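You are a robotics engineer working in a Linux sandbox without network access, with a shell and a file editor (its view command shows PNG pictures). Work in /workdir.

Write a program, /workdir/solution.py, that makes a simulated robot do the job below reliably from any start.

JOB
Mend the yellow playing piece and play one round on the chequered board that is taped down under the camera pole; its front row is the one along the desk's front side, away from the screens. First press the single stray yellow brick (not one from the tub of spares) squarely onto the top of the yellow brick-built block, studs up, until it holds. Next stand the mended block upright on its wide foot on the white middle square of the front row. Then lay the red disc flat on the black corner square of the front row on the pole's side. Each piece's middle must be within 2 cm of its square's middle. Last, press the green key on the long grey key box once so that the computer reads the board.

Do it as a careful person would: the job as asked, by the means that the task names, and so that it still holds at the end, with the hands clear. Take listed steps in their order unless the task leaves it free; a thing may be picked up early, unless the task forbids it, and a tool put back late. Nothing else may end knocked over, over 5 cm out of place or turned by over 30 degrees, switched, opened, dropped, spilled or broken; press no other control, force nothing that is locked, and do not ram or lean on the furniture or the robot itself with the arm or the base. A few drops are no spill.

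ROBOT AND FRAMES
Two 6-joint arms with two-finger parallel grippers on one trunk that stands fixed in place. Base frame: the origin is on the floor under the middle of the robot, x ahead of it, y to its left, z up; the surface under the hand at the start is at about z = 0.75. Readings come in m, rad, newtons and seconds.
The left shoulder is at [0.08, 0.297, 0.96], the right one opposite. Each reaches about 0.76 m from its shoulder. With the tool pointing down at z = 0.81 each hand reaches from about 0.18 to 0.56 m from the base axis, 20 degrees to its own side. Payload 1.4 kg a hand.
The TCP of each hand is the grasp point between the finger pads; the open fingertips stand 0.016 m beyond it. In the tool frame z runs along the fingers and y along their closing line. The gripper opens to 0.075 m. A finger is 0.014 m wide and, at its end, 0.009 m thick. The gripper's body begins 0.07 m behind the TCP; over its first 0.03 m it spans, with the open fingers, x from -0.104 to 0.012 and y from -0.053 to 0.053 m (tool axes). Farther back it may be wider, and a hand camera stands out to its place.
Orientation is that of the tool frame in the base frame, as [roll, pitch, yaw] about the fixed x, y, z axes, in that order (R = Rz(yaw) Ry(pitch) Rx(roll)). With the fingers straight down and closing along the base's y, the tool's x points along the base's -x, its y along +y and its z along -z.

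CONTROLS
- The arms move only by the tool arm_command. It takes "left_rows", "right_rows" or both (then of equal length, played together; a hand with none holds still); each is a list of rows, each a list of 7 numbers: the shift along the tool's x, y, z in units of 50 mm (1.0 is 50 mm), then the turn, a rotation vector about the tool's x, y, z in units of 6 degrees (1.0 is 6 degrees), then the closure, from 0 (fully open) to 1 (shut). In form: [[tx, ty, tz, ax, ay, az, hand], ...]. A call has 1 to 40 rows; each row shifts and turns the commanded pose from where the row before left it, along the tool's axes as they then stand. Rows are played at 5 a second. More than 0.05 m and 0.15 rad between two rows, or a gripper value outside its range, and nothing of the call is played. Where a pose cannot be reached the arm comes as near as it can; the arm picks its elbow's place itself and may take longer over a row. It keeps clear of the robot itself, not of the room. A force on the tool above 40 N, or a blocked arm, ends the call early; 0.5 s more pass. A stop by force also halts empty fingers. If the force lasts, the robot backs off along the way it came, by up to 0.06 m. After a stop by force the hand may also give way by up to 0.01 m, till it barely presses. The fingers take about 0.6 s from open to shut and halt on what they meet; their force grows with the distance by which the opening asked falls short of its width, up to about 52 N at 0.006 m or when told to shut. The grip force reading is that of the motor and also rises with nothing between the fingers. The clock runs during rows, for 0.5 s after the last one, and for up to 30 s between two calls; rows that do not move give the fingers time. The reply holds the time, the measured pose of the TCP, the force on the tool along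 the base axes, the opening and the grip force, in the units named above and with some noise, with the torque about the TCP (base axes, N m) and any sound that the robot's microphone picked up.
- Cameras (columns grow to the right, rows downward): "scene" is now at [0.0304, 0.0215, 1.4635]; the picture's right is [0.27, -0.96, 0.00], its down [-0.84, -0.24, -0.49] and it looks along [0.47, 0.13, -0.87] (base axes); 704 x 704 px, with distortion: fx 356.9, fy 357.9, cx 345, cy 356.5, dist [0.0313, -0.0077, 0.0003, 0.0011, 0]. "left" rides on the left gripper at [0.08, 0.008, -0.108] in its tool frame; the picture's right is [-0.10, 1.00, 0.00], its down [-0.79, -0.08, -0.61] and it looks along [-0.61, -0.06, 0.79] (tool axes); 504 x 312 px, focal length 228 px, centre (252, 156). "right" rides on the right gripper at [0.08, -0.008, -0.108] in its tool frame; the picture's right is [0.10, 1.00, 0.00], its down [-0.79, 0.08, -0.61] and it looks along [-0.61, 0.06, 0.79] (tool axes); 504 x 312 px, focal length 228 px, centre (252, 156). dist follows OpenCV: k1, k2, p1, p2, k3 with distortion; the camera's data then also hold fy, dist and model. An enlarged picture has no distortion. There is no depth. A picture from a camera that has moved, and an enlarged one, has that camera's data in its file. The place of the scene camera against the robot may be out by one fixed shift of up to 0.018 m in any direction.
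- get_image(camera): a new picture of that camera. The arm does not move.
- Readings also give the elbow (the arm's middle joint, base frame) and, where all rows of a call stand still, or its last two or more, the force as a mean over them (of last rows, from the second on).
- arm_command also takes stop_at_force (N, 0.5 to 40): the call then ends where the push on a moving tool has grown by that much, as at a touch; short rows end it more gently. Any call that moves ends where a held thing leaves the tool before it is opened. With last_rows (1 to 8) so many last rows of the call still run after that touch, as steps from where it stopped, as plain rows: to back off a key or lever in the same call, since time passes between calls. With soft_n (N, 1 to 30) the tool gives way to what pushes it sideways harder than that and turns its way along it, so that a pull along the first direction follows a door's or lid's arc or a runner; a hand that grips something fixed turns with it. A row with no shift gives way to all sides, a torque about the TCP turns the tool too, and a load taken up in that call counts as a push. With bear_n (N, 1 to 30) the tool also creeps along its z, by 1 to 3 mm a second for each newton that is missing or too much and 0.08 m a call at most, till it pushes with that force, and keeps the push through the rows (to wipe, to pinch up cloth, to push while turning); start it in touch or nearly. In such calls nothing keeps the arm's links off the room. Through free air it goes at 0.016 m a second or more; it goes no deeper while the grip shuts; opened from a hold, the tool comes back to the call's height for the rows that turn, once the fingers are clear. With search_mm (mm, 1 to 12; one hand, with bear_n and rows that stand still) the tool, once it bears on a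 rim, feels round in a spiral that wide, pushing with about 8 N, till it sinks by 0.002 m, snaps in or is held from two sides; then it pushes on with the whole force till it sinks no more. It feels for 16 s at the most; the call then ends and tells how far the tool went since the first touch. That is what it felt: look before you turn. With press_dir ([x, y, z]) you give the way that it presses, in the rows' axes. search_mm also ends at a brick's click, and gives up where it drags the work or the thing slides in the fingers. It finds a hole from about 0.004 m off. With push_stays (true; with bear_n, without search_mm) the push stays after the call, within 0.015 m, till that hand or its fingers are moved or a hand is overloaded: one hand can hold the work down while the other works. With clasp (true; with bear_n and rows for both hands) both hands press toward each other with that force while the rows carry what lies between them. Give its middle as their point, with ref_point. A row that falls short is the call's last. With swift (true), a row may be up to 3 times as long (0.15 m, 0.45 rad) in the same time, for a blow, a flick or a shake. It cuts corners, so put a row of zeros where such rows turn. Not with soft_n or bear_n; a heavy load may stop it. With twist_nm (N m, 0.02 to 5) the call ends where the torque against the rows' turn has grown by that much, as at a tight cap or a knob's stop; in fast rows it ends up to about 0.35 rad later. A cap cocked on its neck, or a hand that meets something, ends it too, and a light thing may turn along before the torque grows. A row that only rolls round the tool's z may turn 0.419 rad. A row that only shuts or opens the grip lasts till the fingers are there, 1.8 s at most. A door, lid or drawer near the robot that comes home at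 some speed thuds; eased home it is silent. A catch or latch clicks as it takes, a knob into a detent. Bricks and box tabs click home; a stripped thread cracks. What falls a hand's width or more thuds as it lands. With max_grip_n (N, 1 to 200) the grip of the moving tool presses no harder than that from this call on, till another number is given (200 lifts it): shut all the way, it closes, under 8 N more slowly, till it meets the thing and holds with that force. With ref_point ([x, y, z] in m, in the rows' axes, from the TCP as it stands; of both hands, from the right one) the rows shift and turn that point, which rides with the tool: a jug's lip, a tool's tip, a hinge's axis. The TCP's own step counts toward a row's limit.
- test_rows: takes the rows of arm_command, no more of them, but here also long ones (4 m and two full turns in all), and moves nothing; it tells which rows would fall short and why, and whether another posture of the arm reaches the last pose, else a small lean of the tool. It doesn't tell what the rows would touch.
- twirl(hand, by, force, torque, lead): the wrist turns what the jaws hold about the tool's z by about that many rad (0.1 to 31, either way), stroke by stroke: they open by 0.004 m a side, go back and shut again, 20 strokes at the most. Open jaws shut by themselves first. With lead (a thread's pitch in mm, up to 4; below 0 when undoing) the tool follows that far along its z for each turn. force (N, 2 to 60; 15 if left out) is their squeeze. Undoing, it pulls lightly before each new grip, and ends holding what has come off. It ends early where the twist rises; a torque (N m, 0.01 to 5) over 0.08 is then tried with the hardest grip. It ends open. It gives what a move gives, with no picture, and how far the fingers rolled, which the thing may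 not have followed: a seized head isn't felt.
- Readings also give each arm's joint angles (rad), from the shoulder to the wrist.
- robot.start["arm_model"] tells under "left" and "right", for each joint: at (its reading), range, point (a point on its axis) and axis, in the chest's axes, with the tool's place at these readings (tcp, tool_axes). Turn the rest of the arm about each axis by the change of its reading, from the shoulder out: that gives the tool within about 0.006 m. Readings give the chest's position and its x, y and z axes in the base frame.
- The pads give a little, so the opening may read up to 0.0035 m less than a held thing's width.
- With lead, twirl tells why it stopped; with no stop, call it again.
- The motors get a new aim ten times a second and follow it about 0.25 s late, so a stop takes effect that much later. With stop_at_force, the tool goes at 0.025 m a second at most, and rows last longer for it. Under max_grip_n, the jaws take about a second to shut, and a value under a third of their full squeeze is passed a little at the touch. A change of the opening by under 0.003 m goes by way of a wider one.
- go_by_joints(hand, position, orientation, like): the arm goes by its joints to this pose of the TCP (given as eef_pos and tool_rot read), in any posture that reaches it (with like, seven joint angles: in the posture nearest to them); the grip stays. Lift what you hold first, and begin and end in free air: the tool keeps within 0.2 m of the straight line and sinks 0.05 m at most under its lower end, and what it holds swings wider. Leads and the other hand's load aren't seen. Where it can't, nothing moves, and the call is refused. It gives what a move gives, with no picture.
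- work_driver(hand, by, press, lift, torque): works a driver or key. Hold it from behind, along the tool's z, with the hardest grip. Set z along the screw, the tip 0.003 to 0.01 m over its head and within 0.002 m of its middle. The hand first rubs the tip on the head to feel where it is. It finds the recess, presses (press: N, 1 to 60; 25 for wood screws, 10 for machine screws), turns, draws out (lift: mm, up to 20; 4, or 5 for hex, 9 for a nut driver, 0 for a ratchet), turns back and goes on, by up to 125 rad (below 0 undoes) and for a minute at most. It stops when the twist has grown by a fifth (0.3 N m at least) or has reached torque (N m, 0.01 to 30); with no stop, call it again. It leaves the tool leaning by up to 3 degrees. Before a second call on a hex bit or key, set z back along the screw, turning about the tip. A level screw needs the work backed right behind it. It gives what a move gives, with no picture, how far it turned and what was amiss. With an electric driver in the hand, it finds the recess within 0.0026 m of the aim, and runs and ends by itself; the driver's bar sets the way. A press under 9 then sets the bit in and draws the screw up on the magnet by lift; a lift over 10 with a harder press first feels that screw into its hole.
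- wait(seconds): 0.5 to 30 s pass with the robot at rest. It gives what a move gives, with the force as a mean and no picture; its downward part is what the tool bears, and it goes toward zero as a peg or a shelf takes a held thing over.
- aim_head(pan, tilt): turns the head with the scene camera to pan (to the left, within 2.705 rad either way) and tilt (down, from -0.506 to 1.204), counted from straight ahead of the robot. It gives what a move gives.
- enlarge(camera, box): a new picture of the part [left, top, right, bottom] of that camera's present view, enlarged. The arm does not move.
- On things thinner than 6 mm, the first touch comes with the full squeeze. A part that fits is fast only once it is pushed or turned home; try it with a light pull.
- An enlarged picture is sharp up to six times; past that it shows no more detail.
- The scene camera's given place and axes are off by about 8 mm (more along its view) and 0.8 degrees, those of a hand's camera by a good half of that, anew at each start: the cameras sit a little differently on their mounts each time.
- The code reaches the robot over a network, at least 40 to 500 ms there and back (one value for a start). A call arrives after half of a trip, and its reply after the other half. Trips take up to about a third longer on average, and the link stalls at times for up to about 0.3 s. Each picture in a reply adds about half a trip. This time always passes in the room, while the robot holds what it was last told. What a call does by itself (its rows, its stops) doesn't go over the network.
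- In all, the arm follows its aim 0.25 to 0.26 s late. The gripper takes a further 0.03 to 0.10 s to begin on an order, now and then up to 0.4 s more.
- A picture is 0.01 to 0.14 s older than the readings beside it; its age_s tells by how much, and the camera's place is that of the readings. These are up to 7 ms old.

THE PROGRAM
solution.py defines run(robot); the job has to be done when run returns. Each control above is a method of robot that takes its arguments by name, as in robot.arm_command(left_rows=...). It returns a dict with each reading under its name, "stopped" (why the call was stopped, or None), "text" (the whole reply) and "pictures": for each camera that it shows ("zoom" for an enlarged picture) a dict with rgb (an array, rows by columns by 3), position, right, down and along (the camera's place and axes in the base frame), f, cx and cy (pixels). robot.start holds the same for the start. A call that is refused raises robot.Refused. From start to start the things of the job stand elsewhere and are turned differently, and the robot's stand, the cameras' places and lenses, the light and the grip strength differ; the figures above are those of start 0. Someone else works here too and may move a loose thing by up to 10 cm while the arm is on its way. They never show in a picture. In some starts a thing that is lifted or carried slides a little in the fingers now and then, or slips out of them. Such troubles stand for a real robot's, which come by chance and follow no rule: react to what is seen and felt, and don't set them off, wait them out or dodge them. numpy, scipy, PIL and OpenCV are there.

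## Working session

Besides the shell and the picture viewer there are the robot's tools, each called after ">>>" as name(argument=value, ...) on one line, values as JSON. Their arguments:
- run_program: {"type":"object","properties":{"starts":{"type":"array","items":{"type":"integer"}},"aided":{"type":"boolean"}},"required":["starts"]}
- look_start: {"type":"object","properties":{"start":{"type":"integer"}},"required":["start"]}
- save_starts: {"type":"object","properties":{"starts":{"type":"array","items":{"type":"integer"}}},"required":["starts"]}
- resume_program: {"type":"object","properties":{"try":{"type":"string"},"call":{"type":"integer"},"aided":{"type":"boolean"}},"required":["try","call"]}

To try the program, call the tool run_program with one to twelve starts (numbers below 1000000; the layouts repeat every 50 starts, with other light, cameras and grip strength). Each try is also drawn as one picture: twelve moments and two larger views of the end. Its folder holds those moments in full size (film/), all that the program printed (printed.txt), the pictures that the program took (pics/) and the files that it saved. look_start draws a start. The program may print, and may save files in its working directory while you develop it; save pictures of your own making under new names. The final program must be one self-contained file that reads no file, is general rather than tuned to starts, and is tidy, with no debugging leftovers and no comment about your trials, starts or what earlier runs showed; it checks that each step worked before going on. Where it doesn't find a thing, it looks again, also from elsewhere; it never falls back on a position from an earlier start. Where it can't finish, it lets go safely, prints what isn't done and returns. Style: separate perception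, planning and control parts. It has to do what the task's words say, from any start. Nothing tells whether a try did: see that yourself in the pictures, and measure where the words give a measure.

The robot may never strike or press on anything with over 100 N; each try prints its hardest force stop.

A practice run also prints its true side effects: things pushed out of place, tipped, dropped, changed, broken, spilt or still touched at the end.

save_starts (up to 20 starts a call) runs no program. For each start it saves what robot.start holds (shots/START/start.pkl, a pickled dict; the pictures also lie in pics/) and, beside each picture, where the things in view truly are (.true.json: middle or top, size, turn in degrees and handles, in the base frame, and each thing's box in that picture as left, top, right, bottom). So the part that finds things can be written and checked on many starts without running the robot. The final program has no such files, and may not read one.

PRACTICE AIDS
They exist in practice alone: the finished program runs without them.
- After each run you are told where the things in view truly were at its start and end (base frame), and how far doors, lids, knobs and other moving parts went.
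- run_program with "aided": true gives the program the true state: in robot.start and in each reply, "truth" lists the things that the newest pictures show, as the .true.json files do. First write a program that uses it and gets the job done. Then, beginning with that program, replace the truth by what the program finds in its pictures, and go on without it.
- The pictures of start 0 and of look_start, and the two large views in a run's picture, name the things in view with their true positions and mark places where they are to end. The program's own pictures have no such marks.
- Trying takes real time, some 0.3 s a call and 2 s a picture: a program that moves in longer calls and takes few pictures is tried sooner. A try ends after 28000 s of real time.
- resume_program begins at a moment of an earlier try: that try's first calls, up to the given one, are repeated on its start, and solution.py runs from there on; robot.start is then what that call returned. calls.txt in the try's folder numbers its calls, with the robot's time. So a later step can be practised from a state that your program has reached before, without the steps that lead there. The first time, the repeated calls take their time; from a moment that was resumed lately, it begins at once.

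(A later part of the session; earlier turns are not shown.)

>>> run_program(starts=[69,53,59,62,64,66,70,71,72,73,75,77])

```text
start 69: the program ran to its end; ended at 312 s after 203 calls; force stops 0; side effects: none; picture: runs/034_start69/film.png
truly, at the start (base frame, m): middle brick middle [0.232, -0.044, 0.774], turned -89.0 degrees; block middle [0.224, -0.044, 0.755], turned -89.0 degrees; front centre square top [0.529, 0.063, 0.753], turned -90.0 degrees; disc middle [0.211, -0.139, 0.753], turned 61.0 degrees; front right square top [0.529, 0.005, 0.753], turned -90.0 degrees; read key middle [0.549, -0.244, 0.782], slid to -0.0 (shut 0.0, open 0.002); lower brick middle [0.232, -0.044, 0.764], turned -89.0 degrees; top brick middle [0.32, 0.13, 0.755], turned -90.0 degrees; foot brick middle [0.24, -0.044, 0.755], turned -89.0 degrees; hint key middle [0.549, -0.278, 0.781], slid to -0.0 (shut 0.0, open 0.002); new key middle [0.549, -0.312, 0.781], slid to -0.0 (shut 0.0, open 0.002); key box middle [0.545, -0.32, 0.765], turned -90.0 degrees; save key middle [0.549, -0.346, 0.781], slid to -0.0 (shut 0.0, open 0.002); level dial middle [0.547, -0.39, 0.788], turned to 0.0 degrees (shut 0.0, open 70.0); camera shutter middle [0.573, 0.041, 1.225], slid to 0.022 (shut 0.0, open 0.022); camera lead middle [0.709, -0.226, 1.079]
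truly, at the end (base frame, m): middle brick middle [0.531, 0.069, 0.777], turned -30.0 degrees; block middle [0.527, 0.062, 0.758], turned -30.0 degrees; front centre square top [0.529, 0.063, 0.753], turned -90.0 degrees; disc middle [0.535, 0.001, 0.756], turned 47.0 degrees; front right square top [0.529, 0.005, 0.753], turned -90.0 degrees; read key middle [0.549, -0.244, 0.782], slid to -0.0 (shut 0.0, open 0.002); level dial middle [0.547, -0.39, 0.788], turned to 0.0 degrees (shut 0.0, open 70.0); save key middle [0.549, -0.346, 0.781], slid to -0.0 (shut 0.0, open 0.002); new key middle [0.549, -0.312, 0.781], slid to -0.0 (shut 0.0, open 0.002); key box middle [0.545, -0.32, 0.765], turned -90.0 degrees; hint key middle [0.549, -0.278, 0.781], slid to -0.0 (shut 0.0, open 0.002); white wire middle [0.55, 0.4, 0.754]; red wire middle [0.589, 0.418, 0.754]; piece tray middle [0.575, -0.535, 0.761], turned -90.0 degrees; computer mouse middle [0.52, 0.635, 0.769], turned -82.0 degrees
truly, parts that move: read key slides from 0 (shut) to 2 (open) mm: -0 at the start, -0 to 1.5 on the way, -0 at the end; hint key slides from 0 (shut) to 2 (open) mm: -0 at the start, -0 to -0 on the way, -0 at the end; new key slides from 0 (shut) to 2 (open) mm: -0 at the start, -0 to -0 on the way, -0 at the end; save key slides from 0 (shut) to 2 (open) mm: -0 at the start, -0 to -0 on the way, -0 at the end; level dial turns from 0 (shut) to 70 (open) degrees: 0 at the start, 0 to 0 on the way, 0 at the end; camera shutter slides from 0 (shut) to 22 (open) mm: 22 at the start, 22 to 22 on the way, 22 at the end; wide monitor power key slides from 0 (shut) to 2 (open) mm: -0 at the start, -0 to -0 on the way, -0 at the end; computer power key slides from 0 (shut) to 2 (open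) mm: -0 at the start, -0 to -0 on the way, -0 at the end
t72 press<press snap 
t298 sink<tap click 
All steps are done.

start 53: the program ran to its end; ended at 306 s after 170 calls; force stops 0; side effects: none; picture: runs/034_start53/film.png
truly, at the start (base frame, m): middle brick middle [0.264, 0.198, 0.774], turned -85.0 degrees; block middle [0.256, 0.197, 0.755], turned -85.0 degrees; front centre square top [0.529, 0.163, 0.753], turned -90.0 degrees; disc middle [0.29, -0.208, 0.753], turned -113.0 degrees; front right square top [0.529, 0.105, 0.753], turned -90.0 degrees; read key middle [0.549, -0.144, 0.782], slid to -0.0 (shut 0.0, open 0.002); lower brick middle [0.264, 0.198, 0.764], turned -85.0 degrees; foot brick middle [0.272, 0.199, 0.755], turned -85.0 degrees; top brick middle [0.32, 0.23, 0.755], turned -90.0 degrees; camera shutter middle [0.573, 0.141, 1.225], slid to 0.022 (shut 0.0, open 0.022); hint key middle [0.549, -0.178, 0.781], slid to -0.0 (shut 0.0, open 0.002); new key middle [0.549, -0.212, 0.781], slid to -0.0 (shut 0.0, open 0.002); key box middle [0.545, -0.22, 0.765], turned -90.0 degrees; save key middle [0.549, -0.246, 0.781], slid to -0.0 (shut 0.0, open 0.002); level dial middle [0.547, -0.29, 0.788], turned to 0.0 degrees (shut 0.0, open 70.0)
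truly, at the end (base frame, m): middle brick middle [0.528, 0.169, 0.777], turned -120.0 degrees; block middle [0.521, 0.173, 0.758], turned -120.0 degrees; front centre square top [0.529, 0.163, 0.753], turned -90.0 degrees; disc middle [0.531, 0.101, 0.756], turned -114.0 degrees; front right square top [0.529, 0.105, 0.753], turned -90.0 degrees; read key middle [0.549, -0.144, 0.782], slid to -0.0 (shut 0.0, open 0.002); level dial middle [0.547, -0.29, 0.788], turned to 0.0 degrees (shut 0.0, open 70.0); save key middle [0.549, -0.246, 0.781], slid to -0.0 (shut 0.0, open 0.002); white wire middle [0.55, 0.5, 0.754]; new key middle [0.549, -0.212, 0.781], slid to -0.0 (shut 0.0, open 0.002); top brick middle [0.528, 0.169, 0.787], turned 60.0 degrees; piece tray middle [0.575, -0.435, 0.761], turned -90.0 degrees; key box middle [0.545, -0.22, 0.765], turned -90.0 degrees; lower brick middle [0.528, 0.169, 0.768], turned -120.0 degrees; hint key middle [0.549, -0.178, 0.781], slid to -0.0 (shut 0.0, open 0.002); foot brick middle [0.535, 0.165, 0.758], turned -120.0 degrees
truly, parts that move: read key slides from 0 (shut) to 2 (open) mm: -0 at the start, -0 to 1.5 on the way, -0 at the end; camera shutter slides from 0 (shut) to 22 (open) mm: 22 at the start, 22 to 22 on the way, 22 at the end; hint key slides from 0 (shut) to 2 (open) mm: -0 at the start, -0 to -0 on the way, -0 at the end; new key slides from 0 (shut) to 2 (open) mm: -0 at the start, -0 to -0 on the way, -0 at the end; save key slides from 0 (shut) to 2 (open) mm: -0 at the start, -0 to -0 on the way, -0 at the end; level dial turns from 0 (shut) to 70 (open) degrees: 0 at the start, 0 to 0 on the way, 0 at the end; upright monitor power key slides from 0 (shut) to 2 (open) mm: -0 at the start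, -0 to -0 on the way, -0 at the end
t87 press<press snap 
t290 sink<tap click 
All steps are done.

start 59: the program ran to its end; ended at 297 s after 180 calls; force stops 0; side effects: none; picture: runs/034_start59/film.png
truly, at the start (base frame, m): middle brick middle [0.276, -0.055, 0.774], turned -140.0 degrees; block middle [0.271, -0.049, 0.755], turned -140.0 degrees; front centre square top [0.529, 0.063, 0.753], turned -90.0 degrees; disc middle [0.291, -0.302, 0.753], turned -56.0 degrees; front right square top [0.529, 0.005, 0.753], turned -90.0 degrees; read key middle [0.549, -0.244, 0.782], slid to -0.0 (shut 0.0, open 0.002); top brick middle [0.32, 0.13, 0.755], turned -90.0 degrees; lower brick middle [0.276, -0.055, 0.764], turned -140.0 degrees; foot brick middle [0.281, -0.061, 0.755], turned -140.0 degrees; hint key middle [0.549, -0.278, 0.781], slid to -0.0 (shut 0.0, open 0.002); new key middle [0.549, -0.312, 0.781], slid to -0.0 (shut 0.0, open 0.002); key box middle [0.545, -0.32, 0.765], turned -90.0 degrees; save key middle [0.549, -0.346, 0.781], slid to -0.0 (shut 0.0, open 0.002); level dial middle [0.547, -0.39, 0.788], turned to 0.0 degrees (shut 0.0, open 70.0); camera lead middle [0.709, -0.226, 1.079]; camera shutter middle [0.573, 0.041, 1.225], slid to 0.022 (shut 0.0, open 0.022)
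truly, at the end (base frame, m): middle brick middle [0.53, 0.068, 0.777], turned -30.0 degrees; block middle [0.526, 0.061, 0.758], turned -30.0 degrees; front centre square top [0.529, 0.063, 0.753], turned -90.0 degrees; disc middle [0.532, 0.001, 0.756], turned -83.0 degrees; front right square top [0.529, 0.005, 0.753], turned -90.0 degrees; read key middle [0.549, -0.244, 0.782], slid to -0.0 (shut 0.0, open 0.002); level dial middle [0.547, -0.39, 0.788], turned to 0.0 degrees (shut 0.0, open 70.0); save key middle [0.549, -0.346, 0.781], slid to -0.0 (shut 0.0, open 0.002); new key middle [0.549, -0.312, 0.781], slid to -0.0 (shut 0.0, open 0.002); key box middle [0.545, -0.32, 0.765], turned -90.0 degrees; hint key middle [0.549, -0.278, 0.781], slid to -0.0 (shut 0.0, open 0.002); white wire middle [0.55, 0.4, 0.754]; red wire middle [0.589, 0.418, 0.754]; piece tray middle [0.575, -0.535, 0.761], turned -90.0 degrees; computer mouse middle [0.52, 0.635, 0.769], turned -82.0 degrees; top brick middle [0.53, 0.068, 0.787], turned 150.0 degrees
truly, parts that move: read key slides from 0 (shut) to 2 (open) mm: -0 at the start, -0 to 1.5 on the way, -0 at the end; hint key slides from 0 (shut) to 2 (open) mm: -0 at the start, -0 to -0 on the way, -0 at the end; new key slides from 0 (shut) to 2 (open) mm: -0 at the start, -0 to -0 on the way, -0 at the end; save key slides from 0 (shut) to 2 (open) mm: -0 at the start, -0 to -0 on the way, -0 at the end; level dial turns from 0 (shut) to 70 (open) degrees: 0 at the start, 0 to 0 on the way, 0 at the end; camera shutter slides from 0 (shut) to 22 (open) mm: 22 at the start, 22 to 22 on the way, 22 at the end; wide monitor power key slides from 0 (shut) to 2 (open) mm: -0 at the start, -0 to -0 on the way, -0 at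 the end
t78 press<press snap 
t281 sink<tap click 
All steps are done.

start 62: the program ran to its end; ended at 319 s after 166 calls; force stops 0; side effects: none; picture: runs/034_start62/film.png
truly, at the start (base frame, m): middle brick middle [0.339, 0.013, 0.774], turned 179.0 degrees; block middle [0.339, 0.021, 0.755], turned 179.0 degrees; front centre square top [0.479, 0.063, 0.753], turned -90.0 degrees; disc middle [0.305, -0.185, 0.753], turned -78.0 degrees; front right square top [0.479, 0.005, 0.753], turned -90.0 degrees; read key middle [0.499, -0.244, 0.782], slid to -0.0 (shut 0.0, open 0.002); lower brick middle [0.339, 0.013, 0.764], turned 179.0 degrees; top brick middle [0.27, 0.13, 0.755], turned -90.0 degrees; foot brick middle [0.339, 0.005, 0.755], turned 179.0 degrees; hint key middle [0.499, -0.278, 0.781], slid to -0.0 (shut 0.0, open 0.002); new key middle [0.499, -0.312, 0.781], slid to -0.0 (shut 0.0, open 0.002); key box middle [0.495, -0.32, 0.765], turned -90.0 degrees; camera shutter middle [0.523, 0.041, 1.225], slid to 0.022 (shut 0.0, open 0.022); save key middle [0.499, -0.346, 0.781], slid to -0.0 (shut 0.0, open 0.002); camera lead middle [0.659, -0.226, 1.079]; level dial middle [0.497, -0.39, 0.788], turned to 0.0 degrees (shut 0.0, open 70.0)
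truly, at the end (base frame, m): middle brick middle [0.48, 0.07, 0.777], turned 45.0 degrees; block middle [0.485, 0.065, 0.758], turned 45.0 degrees; front centre square top [0.479, 0.063, 0.753], turned -90.0 degrees; disc middle [0.478, 0.004, 0.756], turned -99.0 degrees; front right square top [0.479, 0.005, 0.753], turned -90.0 degrees; read key middle [0.499, -0.244, 0.782], slid to -0.0 (shut 0.0, open 0.002); level dial middle [0.497, -0.39, 0.788], turned to 0.0 degrees (shut 0.0, open 70.0); save key middle [0.499, -0.346, 0.781], slid to -0.0 (shut 0.0, open 0.002); new key middle [0.499, -0.312, 0.781], slid to -0.0 (shut 0.0, open 0.002); key box middle [0.495, -0.32, 0.765], turned -90.0 degrees; hint key middle [0.499, -0.278, 0.781], slid to -0.0 (shut 0.0, open 0.002); white wire middle [0.5, 0.4, 0.754]; red wire middle [0.539, 0.418, 0.754]; piece tray middle [0.525, -0.535, 0.761], turned -90.0 degrees; blue data plug middle [0.619, 0.359, 0.758], turned -62.0 degrees; top brick middle [0.48, 0.07, 0.787], turned -135.0 degrees
truly, parts that move: read key slides from 0 (shut) to 2 (open) mm: -0 at the start, -0 to 1.5 on the way, -0 at the end; hint key slides from 0 (shut) to 2 (open) mm: -0 at the start, -0 to -0 on the way, -0 at the end; new key slides from 0 (shut) to 2 (open) mm: -0 at the start, -0 to -0 on the way, -0 at the end; camera shutter slides from 0 (shut) to 22 (open) mm: 22 at the start, 22 to 22 on the way, 22 at the end; save key slides from 0 (shut) to 2 (open) mm: -0 at the start, -0 to -0 on the way, -0 at the end; level dial turns from 0 (shut) to 70 (open) degrees: 0 at the start, 0 to 0 on the way, 0 at the end
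t82 press<press snap 
t302 sink<tap click 
All steps are done.

start 64: the program ran to its end; ended at 289 s after 173 calls; force stops 0; side effects: none; picture: runs/034_start64/film.png
truly, at the start (base frame, m): middle brick middle [0.378, 0.158, 0.774], turned 58.0 degrees; block middle [0.385, 0.154, 0.755], turned 58.0 degrees; front centre square top [0.529, 0.113, 0.753], turned -90.0 degrees; disc middle [0.271, -0.103, 0.753], turned -170.0 degrees; front right square top [0.529, 0.055, 0.753], turned -90.0 degrees; read key middle [0.549, -0.194, 0.782], slid to -0.0 (shut 0.0, open 0.002); lower brick middle [0.378, 0.158, 0.764], turned 58.0 degrees; foot brick middle [0.371, 0.162, 0.755], turned 58.0 degrees; top brick middle [0.32, 0.18, 0.755], turned -90.0 degrees; hint key middle [0.549, -0.228, 0.781], slid to -0.0 (shut 0.0, open 0.002); new key middle [0.549, -0.262, 0.781], slid to -0.0 (shut 0.0, open 0.002); camera shutter middle [0.573, 0.091, 1.225], slid to 0.022 (shut 0.0, open 0.022); key box middle [0.545, -0.27, 0.765], turned -90.0 degrees; save key middle [0.549, -0.296, 0.781], slid to -0.0 (shut 0.0, open 0.002); white wire middle [0.55, 0.451, 0.754]; level dial middle [0.547, -0.34, 0.788], turned to 0.0 degrees (shut 0.0, open 70.0)
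truly, at the end (base frame, m): middle brick middle [0.531, 0.117, 0.777], turned 74.0 degrees; block middle [0.539, 0.115, 0.758], turned 74.0 degrees; front centre square top [0.529, 0.113, 0.753], turned -90.0 degrees; disc middle [0.533, 0.054, 0.756], turned -156.0 degrees; front right square top [0.529, 0.055, 0.753], turned -90.0 degrees; read key middle [0.549, -0.194, 0.782], slid to -0.0 (shut 0.0, open 0.002); level dial middle [0.547, -0.34, 0.788], turned to 0.0 degrees (shut 0.0, open 70.0); save key middle [0.549, -0.296, 0.781], slid to -0.0 (shut 0.0, open 0.002); new key middle [0.549, -0.262, 0.781], slid to -0.0 (shut 0.0, open 0.002); key box middle [0.545, -0.27, 0.765], turned -90.0 degrees; white wire middle [0.55, 0.451, 0.754]; hint key middle [0.549, -0.228, 0.781], slid to -0.0 (shut 0.0, open 0.002); piece tray middle [0.575, -0.485, 0.761], turned -90.0 degrees; red wire middle [0.589, 0.468, 0.754]; top brick middle [0.531, 0.117, 0.787], turned 74.0 degrees; foot brick middle [0.524, 0.119, 0.758], turned 74.0 degrees
truly, parts that move: read key slides from 0 (shut) to 2 (open) mm: -0 at the start, -0 to 1.5 on the way, -0 at the end; hint key slides from 0 (shut) to 2 (open) mm: -0 at the start, -0 to -0 on the way, -0 at the end; new key slides from 0 (shut) to 2 (open) mm: -0 at the start, -0 to -0 on the way, -0 at the end; camera shutter slides from 0 (shut) to 22 (open) mm: 22 at the start, 22 to 22 on the way, 22 at the end; save key slides from 0 (shut) to 2 (open) mm: -0 at the start, -0 to -0 on the way, -0 at the end; level dial turns from 0 (shut) to 70 (open) degrees: 0 at the start, 0 to 0 on the way, 0 at the end; wide monitor power key slides from 0 (shut) to 2 (open) mm: -0 at the start, -0 to -0 on the way, -0 at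 the end; upright monitor power key slides from 0 (shut) to 2 (open) mm: -0 at the start, -0 to -0 on the way, -0 at the end
t93 press<press snap 
t273 sink<tap click 
All steps are done.

start 66: the program ran to its end; ended at 257 s after 167 calls; force stops 0; side effects: none; picture: runs/034_start66/film.png
truly, at the start (base frame, m): middle brick middle [0.26, 0.023, 0.774], turned 58.0 degrees; block middle [0.267, 0.019, 0.755], turned 58.0 degrees; front centre square top [0.529, 0.163, 0.753], turned -90.0 degrees; disc middle [0.373, -0.1, 0.753], turned -178.0 degrees; front right square top [0.529, 0.105, 0.753], turned -90.0 degrees; read key middle [0.549, -0.144, 0.782], slid to -0.0 (shut 0.0, open 0.002); lower brick middle [0.26, 0.023, 0.764], turned 58.0 degrees; foot brick middle [0.253, 0.027, 0.755], turned 58.0 degrees; top brick middle [0.32, 0.23, 0.755], turned -90.0 degrees; hint key middle [0.549, -0.178, 0.781], slid to -0.0 (shut 0.0, open 0.002); new key middle [0.549, -0.212, 0.781], slid to -0.0 (shut 0.0, open 0.002); key box middle [0.545, -0.22, 0.765], turned -90.0 degrees; save key middle [0.549, -0.246, 0.781], slid to -0.0 (shut 0.0, open 0.002); level dial middle [0.547, -0.29, 0.788], turned to 0.0 degrees (shut 0.0, open 70.0); camera shutter middle [0.573, 0.141, 1.225], slid to 0.022 (shut 0.0, open 0.022); camera lead middle [0.709, -0.126, 1.079]
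truly, at the end (base frame, m): middle brick middle [0.53, 0.169, 0.777], turned 165.0 degrees; block middle [0.532, 0.176, 0.758], turned 165.0 degrees; front centre square top [0.529, 0.163, 0.753], turned -90.0 degrees; disc middle [0.528, 0.103, 0.756], turned 166.0 degrees; front right square top [0.529, 0.105, 0.753], turned -90.0 degrees; read key middle [0.549, -0.144, 0.782], slid to -0.0 (shut 0.0, open 0.002); level dial middle [0.547, -0.29, 0.788], turned to 0.0 degrees (shut 0.0, open 70.0); save key middle [0.549, -0.246, 0.781], slid to -0.0 (shut 0.0, open 0.002); white wire middle [0.55, 0.5, 0.754]; new key middle [0.549, -0.212, 0.781], slid to -0.0 (shut 0.0, open 0.002); key box middle [0.545, -0.22, 0.765], turned -90.0 degrees; piece tray middle [0.575, -0.435, 0.761], turned -90.0 degrees; top brick middle [0.53, 0.169, 0.787], turned -15.0 degrees; hint key middle [0.549, -0.178, 0.781], slid to -0.0 (shut 0.0, open 0.002); lower brick middle [0.53, 0.169, 0.768], turned 165.0 degrees; foot brick middle [0.528, 0.161, 0.758], turned 165.0 degrees
truly, parts that move: read key slides from 0 (shut) to 2 (open) mm: -0 at the start, -0 to 1.5 on the way, -0 at the end; hint key slides from 0 (shut) to 2 (open) mm: -0 at the start, -0 to -0 on the way, -0 at the end; new key slides from 0 (shut) to 2 (open) mm: -0 at the start, -0 to -0 on the way, -0 at the end; save key slides from 0 (shut) to 2 (open) mm: -0 at the start, -0 to -0 on the way, -0 at the end; level dial turns from 0 (shut) to 70 (open) degrees: 0 at the start, 0 to 0 on the way, 0 at the end; camera shutter slides from 0 (shut) to 22 (open) mm: 22 at the start, 22 to 22 on the way, 22 at the end; upright monitor power key slides from 0 (shut) to 2 (open) mm: -0 at the start, -0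 to -0 on the way, -0 at the end
t66 press<press snap 
t243 sink<tap click 
All steps are done.

start 70: the program ran to its end; ended at 286 s after 178 calls; force stops 0; side effects: none; picture: runs/034_start70/film.png
truly, at the start (base frame, m): middle brick middle [0.33, -0.052, 0.774], turned -55.0 degrees; block middle [0.323, -0.057, 0.755], turned -55.0 degrees; front centre square top [0.479, 0.063, 0.753], turned -90.0 degrees; disc middle [0.279, -0.218, 0.753], turned -129.0 degrees; front right square top [0.479, 0.005, 0.753], turned -90.0 degrees; read key middle [0.499, -0.244, 0.782], slid to -0.0 (shut 0.0, open 0.002); top brick middle [0.27, 0.13, 0.755], turned -90.0 degrees; lower brick middle [0.33, -0.052, 0.764], turned -55.0 degrees; foot brick middle [0.337, -0.048, 0.755], turned -55.0 degrees; hint key middle [0.499, -0.278, 0.781], slid to -0.0 (shut 0.0, open 0.002); new key middle [0.499, -0.312, 0.781], slid to -0.0 (shut 0.0, open 0.002); key box middle [0.495, -0.32, 0.765], turned -90.0 degrees; save key middle [0.499, -0.346, 0.781], slid to -0.0 (shut 0.0, open 0.002); camera shutter middle [0.523, 0.041, 1.225], slid to 0.022 (shut 0.0, open 0.022); level dial middle [0.497, -0.39, 0.788], turned to 0.0 degrees (shut 0.0, open 70.0); camera lead middle [0.659, -0.226, 1.079]
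truly, at the end (base frame, m): middle brick middle [0.478, 0.07, 0.777], turned -30.0 degrees; block middle [0.474, 0.063, 0.758], turned -30.0 degrees; front centre square top [0.479, 0.063, 0.753], turned -90.0 degrees; disc middle [0.48, -0.002, 0.756], turned -176.0 degrees; front right square top [0.479, 0.005, 0.753], turned -90.0 degrees; read key middle [0.499, -0.244, 0.782], slid to -0.0 (shut 0.0, open 0.002); level dial middle [0.497, -0.39, 0.788], turned to 0.0 degrees (shut 0.0, open 70.0); save key middle [0.499, -0.346, 0.781], slid to -0.0 (shut 0.0, open 0.002); new key middle [0.499, -0.312, 0.781], slid to -0.0 (shut 0.0, open 0.002); key box middle [0.495, -0.32, 0.765], turned -90.0 degrees; white wire middle [0.5, 0.4, 0.754]; hint key middle [0.499, -0.278, 0.781], slid to -0.0 (shut 0.0, open 0.002); red wire middle [0.539, 0.418, 0.754]; piece tray middle [0.525, -0.535, 0.761], turned -90.0 degrees; blue data plug middle [0.619, 0.359, 0.758], turned -62.0 degrees; top brick middle [0.478, 0.07, 0.787], turned -30.0 degrees
truly, parts that move: read key slides from 0 (shut) to 2 (open) mm: -0 at the start, -0 to 1.5 on the way, -0 at the end; hint key slides from 0 (shut) to 2 (open) mm: -0 at the start, -0 to -0 on the way, -0 at the end; new key slides from 0 (shut) to 2 (open) mm: -0 at the start, -0 to -0 on the way, -0 at the end; save key slides from 0 (shut) to 2 (open) mm: -0 at the start, -0 to -0 on the way, -0 at the end; camera shutter slides from 0 (shut) to 22 (open) mm: 22 at the start, 22 to 22 on the way, 22 at the end; level dial turns from 0 (shut) to 70 (open) degrees: 0 at the start, 0 to 0 on the way, 0 at the end; upright monitor power key slides from 0 (shut) to 2 (open) mm: -0 at the start, -0 to -0 on the way,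 -0 at the end
t81 press<press snap 
t271 sink<tap click 
All steps are done.

start 71: the program ran to its end; ended at 276 s after 171 calls; force stops 0; side effects: none; picture: runs/034_start71/film.png
truly, at the start (base frame, m): middle brick middle [0.335, 0.07, 0.774], turned -39.0 degrees; block middle [0.33, 0.064, 0.755], turned -39.0 degrees; front centre square top [0.579, 0.113, 0.753], turned -90.0 degrees; disc middle [0.285, -0.169, 0.753], turned -111.0 degrees; front right square top [0.579, 0.055, 0.753], turned -90.0 degrees; read key middle [0.599, -0.194, 0.782], slid to -0.0 (shut 0.0, open 0.002); top brick middle [0.37, 0.18, 0.755], turned -90.0 degrees; lower brick middle [0.335, 0.07, 0.764], turned -39.0 degrees; foot brick middle [0.34, 0.076, 0.755], turned -39.0 degrees; camera shutter middle [0.623, 0.091, 1.225], slid to 0.022 (shut 0.0, open 0.022); white wire middle [0.6, 0.45, 0.754]; hint key middle [0.599, -0.228, 0.781], slid to -0.0 (shut 0.0, open 0.002); new key middle [0.599, -0.262, 0.781], slid to -0.0 (shut 0.0, open 0.002); key box middle [0.595, -0.27, 0.765], turned -90.0 degrees; save key middle [0.599, -0.296, 0.781], slid to -0.0 (shut 0.0, open 0.002)
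truly, at the end (base frame, m): middle brick middle [0.582, 0.117, 0.777], turned -15.0 degrees; block middle [0.58, 0.109, 0.758], turned -15.0 degrees; front centre square top [0.579, 0.113, 0.753], turned -90.0 degrees; disc middle [0.584, 0.051, 0.756], turned -21.0 degrees; front right square top [0.579, 0.055, 0.753], turned -90.0 degrees; read key middle [0.599, -0.194, 0.782], slid to -0.0 (shut 0.0, open 0.002); level dial middle [0.597, -0.34, 0.788], turned to 0.0 degrees (shut 0.0, open 70.0); save key middle [0.599, -0.296, 0.781], slid to -0.0 (shut 0.0, open 0.002); new key middle [0.599, -0.262, 0.781], slid to -0.0 (shut 0.0, open 0.002); key box middle [0.595, -0.27, 0.765], turned -90.0 degrees; white wire middle [0.6, 0.45, 0.754]; hint key middle [0.599, -0.228, 0.781], slid to -0.0 (shut 0.0, open 0.002); piece tray middle [0.625, -0.485, 0.761], turned -90.0 degrees; red wire middle [0.639, 0.468, 0.754]
truly, parts that move: read key slides from 0 (shut) to 2 (open) mm: -0 at the start, -0 to 1.5 on the way, -0 at the end; camera shutter slides from 0 (shut) to 22 (open) mm: 22 at the start, 22 to 22 on the way, 22 at the end; hint key slides from 0 (shut) to 2 (open) mm: -0 at the start, -0 to -0 on the way, -0 at the end; new key slides from 0 (shut) to 2 (open) mm: -0 at the start, -0 to -0 on the way, -0 at the end; save key slides from 0 (shut) to 2 (open) mm: -0 at the start, -0 to -0 on the way, -0 at the end; level dial turns from 0 (shut) to 70 (open) degrees: 0 at the start, 0 to 0 on the way, 0 at the end; wide monitor power key slides from 0 (shut) to 2 (open) mm: -0 at the start, -0 to -0 on the way, -0 at the end; dimmer key slides from 0 (shut) to 2 (open) mm: -0 at the start, -0 to -0 on the way, -0 at the end
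t75 press<press snap 
t261 sink<tap click 
All steps are done.

start 72: the program ran to its end; ended at 262 s after 179 calls; force stops 0; side effects: none; picture: runs/034_start72/film.png
truly, at the start (base frame, m): middle brick middle [0.233, 0.075, 0.774], turned -175.0 degrees; block middle [0.232, 0.083, 0.755], turned -175.0 degrees; front centre square top [0.529, 0.113, 0.753], turned -90.0 degrees; disc middle [0.357, -0.011, 0.753], turned 28.0 degrees; front right square top [0.529, 0.055, 0.753], turned -90.0 degrees; read key middle [0.549, -0.194, 0.782], slid to -0.0 (shut 0.0, open 0.002); top brick middle [0.32, 0.18, 0.755], turned -90.0 degrees; lower brick middle [0.233, 0.075, 0.764], turned -175.0 degrees; foot brick middle [0.234, 0.067, 0.755], turned -175.0 degrees; white wire middle [0.55, 0.45, 0.754]; hint key middle [0.549, -0.228, 0.781], slid to -0.0 (shut 0.0, open 0.002); new key middle [0.549, -0.262, 0.781], slid to -0.0 (shut 0.0, open 0.002); camera shutter middle [0.573, 0.091, 1.225], slid to 0.022 (shut 0.0, open 0.022); key box middle [0.545, -0.27, 0.765], turned -90.0 degrees; red wire middle [0.589, 0.468, 0.754]; save key middle [0.549, -0.296, 0.781], slid to -0.0 (shut 0.0, open 0.002)
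truly, at the end (base frame, m): middle brick middle [0.529, 0.118, 0.777], turned -105.0 degrees; block middle [0.521, 0.12, 0.758], turned -105.0 degrees; front centre square top [0.529, 0.113, 0.753], turned -90.0 degrees; disc middle [0.53, 0.052, 0.756], turned 14.0 degrees; front right square top [0.529, 0.055, 0.753], turned -90.0 degrees; read key middle [0.549, -0.194, 0.782], slid to -0.0 (shut 0.0, open 0.002); level dial middle [0.547, -0.34, 0.788], turned to 0.0 degrees (shut 0.0, open 70.0); save key middle [0.549, -0.296, 0.781], slid to -0.0 (shut 0.0, open 0.002); new key middle [0.549, -0.262, 0.781], slid to -0.0 (shut 0.0, open 0.002); key box middle [0.545, -0.27, 0.765], turned -90.0 degrees; white wire middle [0.55, 0.45, 0.754]; hint key middle [0.549, -0.228, 0.781], slid to -0.0 (shut 0.0, open 0.002); piece tray middle [0.575, -0.485, 0.761], turned -90.0 degrees; red wire middle [0.589, 0.468, 0.754]; top brick middle [0.529, 0.118, 0.787], turned -105.0 degrees; lower brick middle [0.529, 0.118, 0.768], turned -105.0 degrees
truly, parts that move: read key slides from 0 (shut) to 2 (open) mm: -0 at the start, -0 to 1.5 on the way, -0 at the end; hint key slides from 0 (shut) to 2 (open) mm: -0 at the start, -0 to -0 on the way, -0 at the end; new key slides from 0 (shut) to 2 (open) mm: -0 at the start, -0 to -0 on the way, -0 at the end; camera shutter slides from 0 (shut) to 22 (open) mm: 22 at the start, 22 to 22 on the way, 22 at the end; save key slides from 0 (shut) to 2 (open) mm: -0 at the start, -0 to -0 on the way, -0 at the end; level dial turns from 0 (shut) to 70 (open) degrees: 0 at the start, 0 to 0 on the way, 0 at the end; upright monitor power key slides from 0 (shut) to 2 (open) mm: -0 at the start, -0 to -0 on the way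, -0 at the end
t72 press<press snap 
t246 sink<tap click 
All steps are done.

start 73: the program ran to its end; ended at 284 s after 181 calls; force stops 0; side effects: none; picture: runs/034_start73/film.png
truly, at the start (base frame, m): middle brick middle [0.333, 0.13, 0.774], turned -110.0 degrees; block middle [0.326, 0.133, 0.755], turned -110.0 degrees; front centre square top [0.629, 0.113, 0.753], turned -90.0 degrees; disc middle [0.345, -0.139, 0.753], turned 92.0 degrees; front right square top [0.629, 0.055, 0.753], turned -90.0 degrees; read key middle [0.649, -0.194, 0.782], slid to -0.0 (shut 0.0, open 0.002); lower brick middle [0.333, 0.13, 0.764], turned -110.0 degrees; foot brick middle [0.341, 0.127, 0.755], turned -110.0 degrees; top brick middle [0.42, 0.18, 0.755], turned -90.0 degrees; key box middle [0.645, -0.27, 0.765], turned -90.0 degrees; save key middle [0.649, -0.296, 0.781], slid to -0.0 (shut 0.0, open 0.002); level dial middle [0.647, -0.34, 0.788], turned to 0.0 degrees (shut 0.0, open 70.0); camera shutter middle [0.673, 0.091, 1.225], slid to 0.022 (shut 0.0, open 0.022)
truly, at the end (base frame, m): middle brick middle [0.629, 0.115, 0.777], turned -14.0 degrees; block middle [0.627, 0.107, 0.758], turned -14.0 degrees; front centre square top [0.629, 0.113, 0.753], turned -90.0 degrees; disc middle [0.633, 0.047, 0.756], turned 153.0 degrees; front right square top [0.629, 0.055, 0.753], turned -90.0 degrees; read key middle [0.649, -0.194, 0.782], slid to -0.0 (shut 0.0, open 0.002); level dial middle [0.647, -0.34, 0.788], turned to 0.0 degrees (shut 0.0, open 70.0); save key middle [0.649, -0.296, 0.781], slid to -0.0 (shut 0.0, open 0.002); new key middle [0.649, -0.262, 0.781], slid to -0.0 (shut 0.0, open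 0.002); key box middle [0.645, -0.27, 0.765], turned -90.0 degrees
truly, parts that move: read key slides from 0 (shut) to 2 (open) mm: -0 at the start, -0 to 1.5 on the way, -0 at the end; save key slides from 0 (shut) to 2 (open) mm: -0 at the start, -0 to -0 on the way, -0 at the end; level dial turns from 0 (shut) to 70 (open) degrees: 0 at the start, 0 to 0 on the way, 0 at the end; camera shutter slides from 0 (shut) to 22 (open) mm: 22 at the start, 22 to 22 on the way, 22 at the end; hint key slides from 0 (shut) to 2 (open) mm: -0 at the start, -0 to -0 on the way, -0 at the end; new key slides from 0 (shut) to 2 (open) mm: -0 at the start, -0 to -0 on the way, -0 at the end; brighter key slides from 0 (shut) to 2 (open) mm: -0 at the start, -0 to -0 on the way, -0 at the end; dimmer key slides from 0 (shut) to 2 (open) mm: -0 at the start, -0 to -0 on the way, -0 at the end
t72 press<press snap 
t268 sink<tap click 
All steps are done.

start 75: the program ran to its end; ended at 277 s after 187 calls; force stops 0; side effects: none; picture: runs/034_start75/film.png
truly, at the start (base frame, m): middle brick middle [0.286, 0.071, 0.774], turned 24.0 degrees; block middle [0.289, 0.064, 0.755], turned 24.0 degrees; front centre square top [0.579, 0.113, 0.753], turned -90.0 degrees; disc middle [0.266, -0.074, 0.753], turned 117.0 degrees; front right square top [0.579, 0.055, 0.753], turned -90.0 degrees; read key middle [0.599, -0.194, 0.782], slid to -0.0 (shut 0.0, open 0.002); top brick middle [0.37, 0.18, 0.755], turned -90.0 degrees; lower brick middle [0.286, 0.071, 0.764], turned 24.0 degrees; foot brick middle [0.283, 0.078, 0.755], turned 24.0 degrees; hint key middle [0.599, -0.228, 0.781], slid to -0.0 (shut 0.0, open 0.002); new key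 middle [0.599, -0.262, 0.781], slid to -0.0 (shut 0.0, open 0.002); key box middle [0.595, -0.27, 0.765], turned -90.0 degrees; save key middle [0.599, -0.296, 0.781], slid to -0.0 (shut 0.0, open 0.002); level dial middle [0.597, -0.34, 0.788], turned to 0.0 degrees (shut 0.0, open 70.0); camera shutter middle [0.623, 0.091, 1.225], slid to 0.022 (shut 0.0, open 0.022); white wire middle [0.6, 0.45, 0.754]
truly, at the end (base frame, m): middle brick middle [0.579, 0.12, 0.777], turned 75.0 degrees; block middle [0.587, 0.117, 0.758], turned 75.0 degrees; front centre square top [0.579, 0.113, 0.753], turned -90.0 degrees; disc middle [0.58, 0.051, 0.756], turned -152.0 degrees; front right square top [0.579, 0.055, 0.753], turned -90.0 degrees; read key middle [0.599, -0.194, 0.782], slid to -0.0 (shut 0.0, open 0.002); level dial middle [0.597, -0.34, 0.788], turned to 0.0 degrees (shut 0.0, open 70.0); save key middle [0.599, -0.296, 0.781], slid to -0.0 (shut 0.0, open 0.002); new key middle [0.599, -0.262, 0.781], slid to -0.0 (shut 0.0, open 0.002); key box middle [0.595, -0.27, 0.765], turned -90.0 degrees; hint key middle [0.599, -0.228, 0.781], slid to -0.0 (shut 0.0, open 0.002); white wire middle [0.6, 0.45, 0.754]; piece tray middle [0.625, -0.485, 0.761], turned -90.0 degrees; red wire middle [0.639, 0.468, 0.754]
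truly, parts that move: read key slides from 0 (shut) to 2 (open) mm: -0 at the start, -0 to 1.5 on the way, -0 at the end; hint key slides from 0 (shut) to 2 (open) mm: -0 at the start, -0 to -0 on the way, -0 at the end; new key slides from 0 (shut) to 2 (open) mm: -0 at the start, -0 to -0 on the way, -0 at the end; save key slides from 0 (shut) to 2 (open) mm: -0 at the start, -0 to -0 on the way, -0 at the end; level dial turns from 0 (shut) to 70 (open) degrees: 0 at the start, 0 to 0 on the way, 0 at the end; camera shutter slides from 0 (shut) to 22 (open) mm: 22 at the start, 22 to 22 on the way, 22 at the end; upright monitor power key slides from 0 (shut) to 2 (open) mm: -0 at the start, -0 to -0 on the way, -0 at the end; brighter key slides from 0 (shut) to 2 (open) mm: -0 at the start, -0 to -0 on the way, -0 at the end
t77 press<press snap 
t262 sink<tap click 
All steps are done.

start 77: the program ran to its end; ended at 279 s after 170 calls; force stops 0; side effects: none; picture: runs/034_start77/film.png
truly, at the start (base frame, m): middle brick middle [0.233, 0.209, 0.774], turned -74.0 degrees; block middle [0.225, 0.207, 0.755], turned -74.0 degrees; front centre square top [0.479, 0.163, 0.753], turned -90.0 degrees; disc middle [0.269, -0.017, 0.753], turned -105.0 degrees; front right square top [0.479, 0.105, 0.753], turned -90.0 degrees; read key middle [0.499, -0.144, 0.782], slid to -0.0 (shut 0.0, open 0.002); top brick middle [0.27, 0.23, 0.755], turned -90.0 degrees; lower brick middle [0.233, 0.209, 0.764], turned -74.0 degrees; foot brick middle [0.241, 0.211, 0.755], turned -74.0 degrees; hint key middle [0.499, -0.178, 0.781], slid to -0.0 (shut 0.0, open 0.002); new key middle [0.499, -0.212, 0.781], slid to -0.0 (shut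 0.0, open 0.002); key box middle [0.495, -0.22, 0.765], turned -90.0 degrees; save key middle [0.499, -0.246, 0.781], slid to -0.0 (shut 0.0, open 0.002); camera shutter middle [0.523, 0.141, 1.225], slid to 0.022 (shut 0.0, open 0.022); level dial middle [0.497, -0.29, 0.788], turned to 0.0 degrees (shut 0.0, open 70.0); white wire middle [0.5, 0.5, 0.754]
truly, at the end (base frame, m): middle brick middle [0.474, 0.168, 0.777], turned 76.0 degrees; block middle [0.482, 0.166, 0.758], turned 76.0 degrees; front centre square top [0.479, 0.163, 0.753], turned -90.0 degrees; disc middle [0.481, 0.104, 0.756], turned -74.0 degrees; front right square top [0.479, 0.105, 0.753], turned -90.0 degrees; read key middle [0.499, -0.144, 0.782], slid to -0.0 (shut 0.0, open 0.002); level dial middle [0.497, -0.29, 0.788], turned to 0.0 degrees (shut 0.0, open 70.0); save key middle [0.499, -0.246, 0.781], slid to -0.0 (shut 0.0, open 0.002); piece tray middle [0.525, -0.435, 0.761], turned -90.0 degrees; white wire middle [0.5, 0.5, 0.754]; new key middle [0.499, -0.212, 0.781], slid to -0.0 (shut 0.0, open 0.002); key box middle [0.495, -0.22, 0.765], turned -90.0 degrees; top brick middle [0.474, 0.168, 0.787], turned 76.0 degrees; foot brick middle [0.466, 0.17, 0.758], turned 76.0 degrees; lower brick middle [0.474, 0.168, 0.768], turned 76.0 degrees; hint key middle [0.499, -0.178, 0.781], slid to -0.0 (shut 0.0, open 0.002)
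truly, parts that move: read key slides from 0 (shut) to 2 (open) mm: -0 at the start, -0 to 1.5 on the way, -0 at the end; hint key slides from 0 (shut) to 2 (open) mm: -0 at the start, -0 to -0 on the way, -0 at the end; new key slides from 0 (shut) to 2 (open) mm: -0 at the start, -0 to -0 on the way, -0 at the end; save key slides from 0 (shut) to 2 (open) mm: -0 at the start, -0 to -0 on the way, -0 at the end; camera shutter slides from 0 (shut) to 22 (open) mm: 22 at the start, 22 to 22 on the way, 22 at the end; level dial turns from 0 (shut) to 70 (open) degrees: 0 at the start, 0 to 0 on the way, 0 at the end; upright monitor power key slides from 0 (shut) to 2 (open) mm: -0 at the start, -0 to -0 on the way, -0 at the end
t68 press<press snap 
t263 sink<tap click 
All steps are done.
```

```bash
cd /workdir; cp -r src /tmp/src_034; cp -r src old/src_034; grep -h SCENARIO runs/031*/trace.txt; cat dev/mkf.py; python3 dev/t27.py 034 | sed 's/  */ /g; s/\[ /[/g; s/\.//g' | cut -c1-220
```

```text
PRINT SCENARIO hang@0
PRINT SCENARIO slipme50@12
PRINT SCENARIO slipdi70@14
PRINT SCENARIO slipme20@16
PRINT SCENARIO tipme40@20
PRINT SCENARIO tipbr45@28
PRINT SCENARIO slipbr95@29
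PRINT SCENARIO loose@3
PRINT SCENARIO slipme90@36
PRINT SCENARIO slipbr50@9
# mkf.py start:scenario ... : builds solution.py with injected faults (practice only)
import sys,pickle,glob,numpy as np,subprocess
T={}
for a in sys.argv[1:]:
    s,sc=a.split(':'); S=pickle.load(open('/workdir/shots/%s/start.pkl'%s,'rb')); T[sc+'@'+s]=list(map(float,np.r_[S['left_eef_pos'],S['right_eef_pos']]))
open('/workdir/dev/xf_gen.py','w').write('_TABLE=%r\n'%T+open('/workdir/dev/xf.py').read())
subprocess.run('cd /workdir; cat src/*.py dev/xf_gen.py dev/logx.py > solution.py',shell=True)
034_start53 BRl[10 -12] BLl[15 -17] MEl[9 -9] DIl[-3 -14]
034_start59 BRl[-9 -11] BLl[-14 -13] MEl[-8 -9] DIr[-0 -0]
034_start62 BRl[3 -3] BLl[5 -4] MEl[2 -2] DIr[4 14]
034_start64 BRl[-3 2] BLl[-6 7] MEl[1 2] DIl[-4 -6]
034_start66 BRl[8 10] BLl[7 14] MEl[4 4] DIl[0 4]
034_start69 BRl[-14 8] BLl[-18 5] MEl[-8 -2] DIl[-4 0] DIr[-10 25]
034_start70 BRl[-8 6] BLl[-5 6] MEl[-1 4] DIr[-7 -12]
034_start71 BRl[-0 8] BLl[-4 9] MEl[-2 1] DIl[-3 2]
034_start72 BRl[-9 5] BLl[-12 2] MEl[-6 -2] DIl[-2 -1]
034_start73 BRl[-8 -10] BLl[-13 -12] MEl[-7 -2] DIl[-11 -11]
034_start75 BRl[-6 -3] BLl[-8 -5] MEl[-4 -4] DIl[-2 -1]
034_start77 BRl[12 13] BLl[12 14] MEl[5 2] DIl[-0 -4]
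raw [6 15 27]
05 [6 16 25]
07 [7 16 26]
10 [8 15 26]
mean [7 17 23]
```

```bash
cd /workdir; python3 dev/mkf.py 28:tipbr45 5:tipbr30 8:slipbr95 17:tipbr55 18:tipme45 21:slipme95 23:loose+slipme40 10:hang+slipdi95
```

```text
(no output)
```

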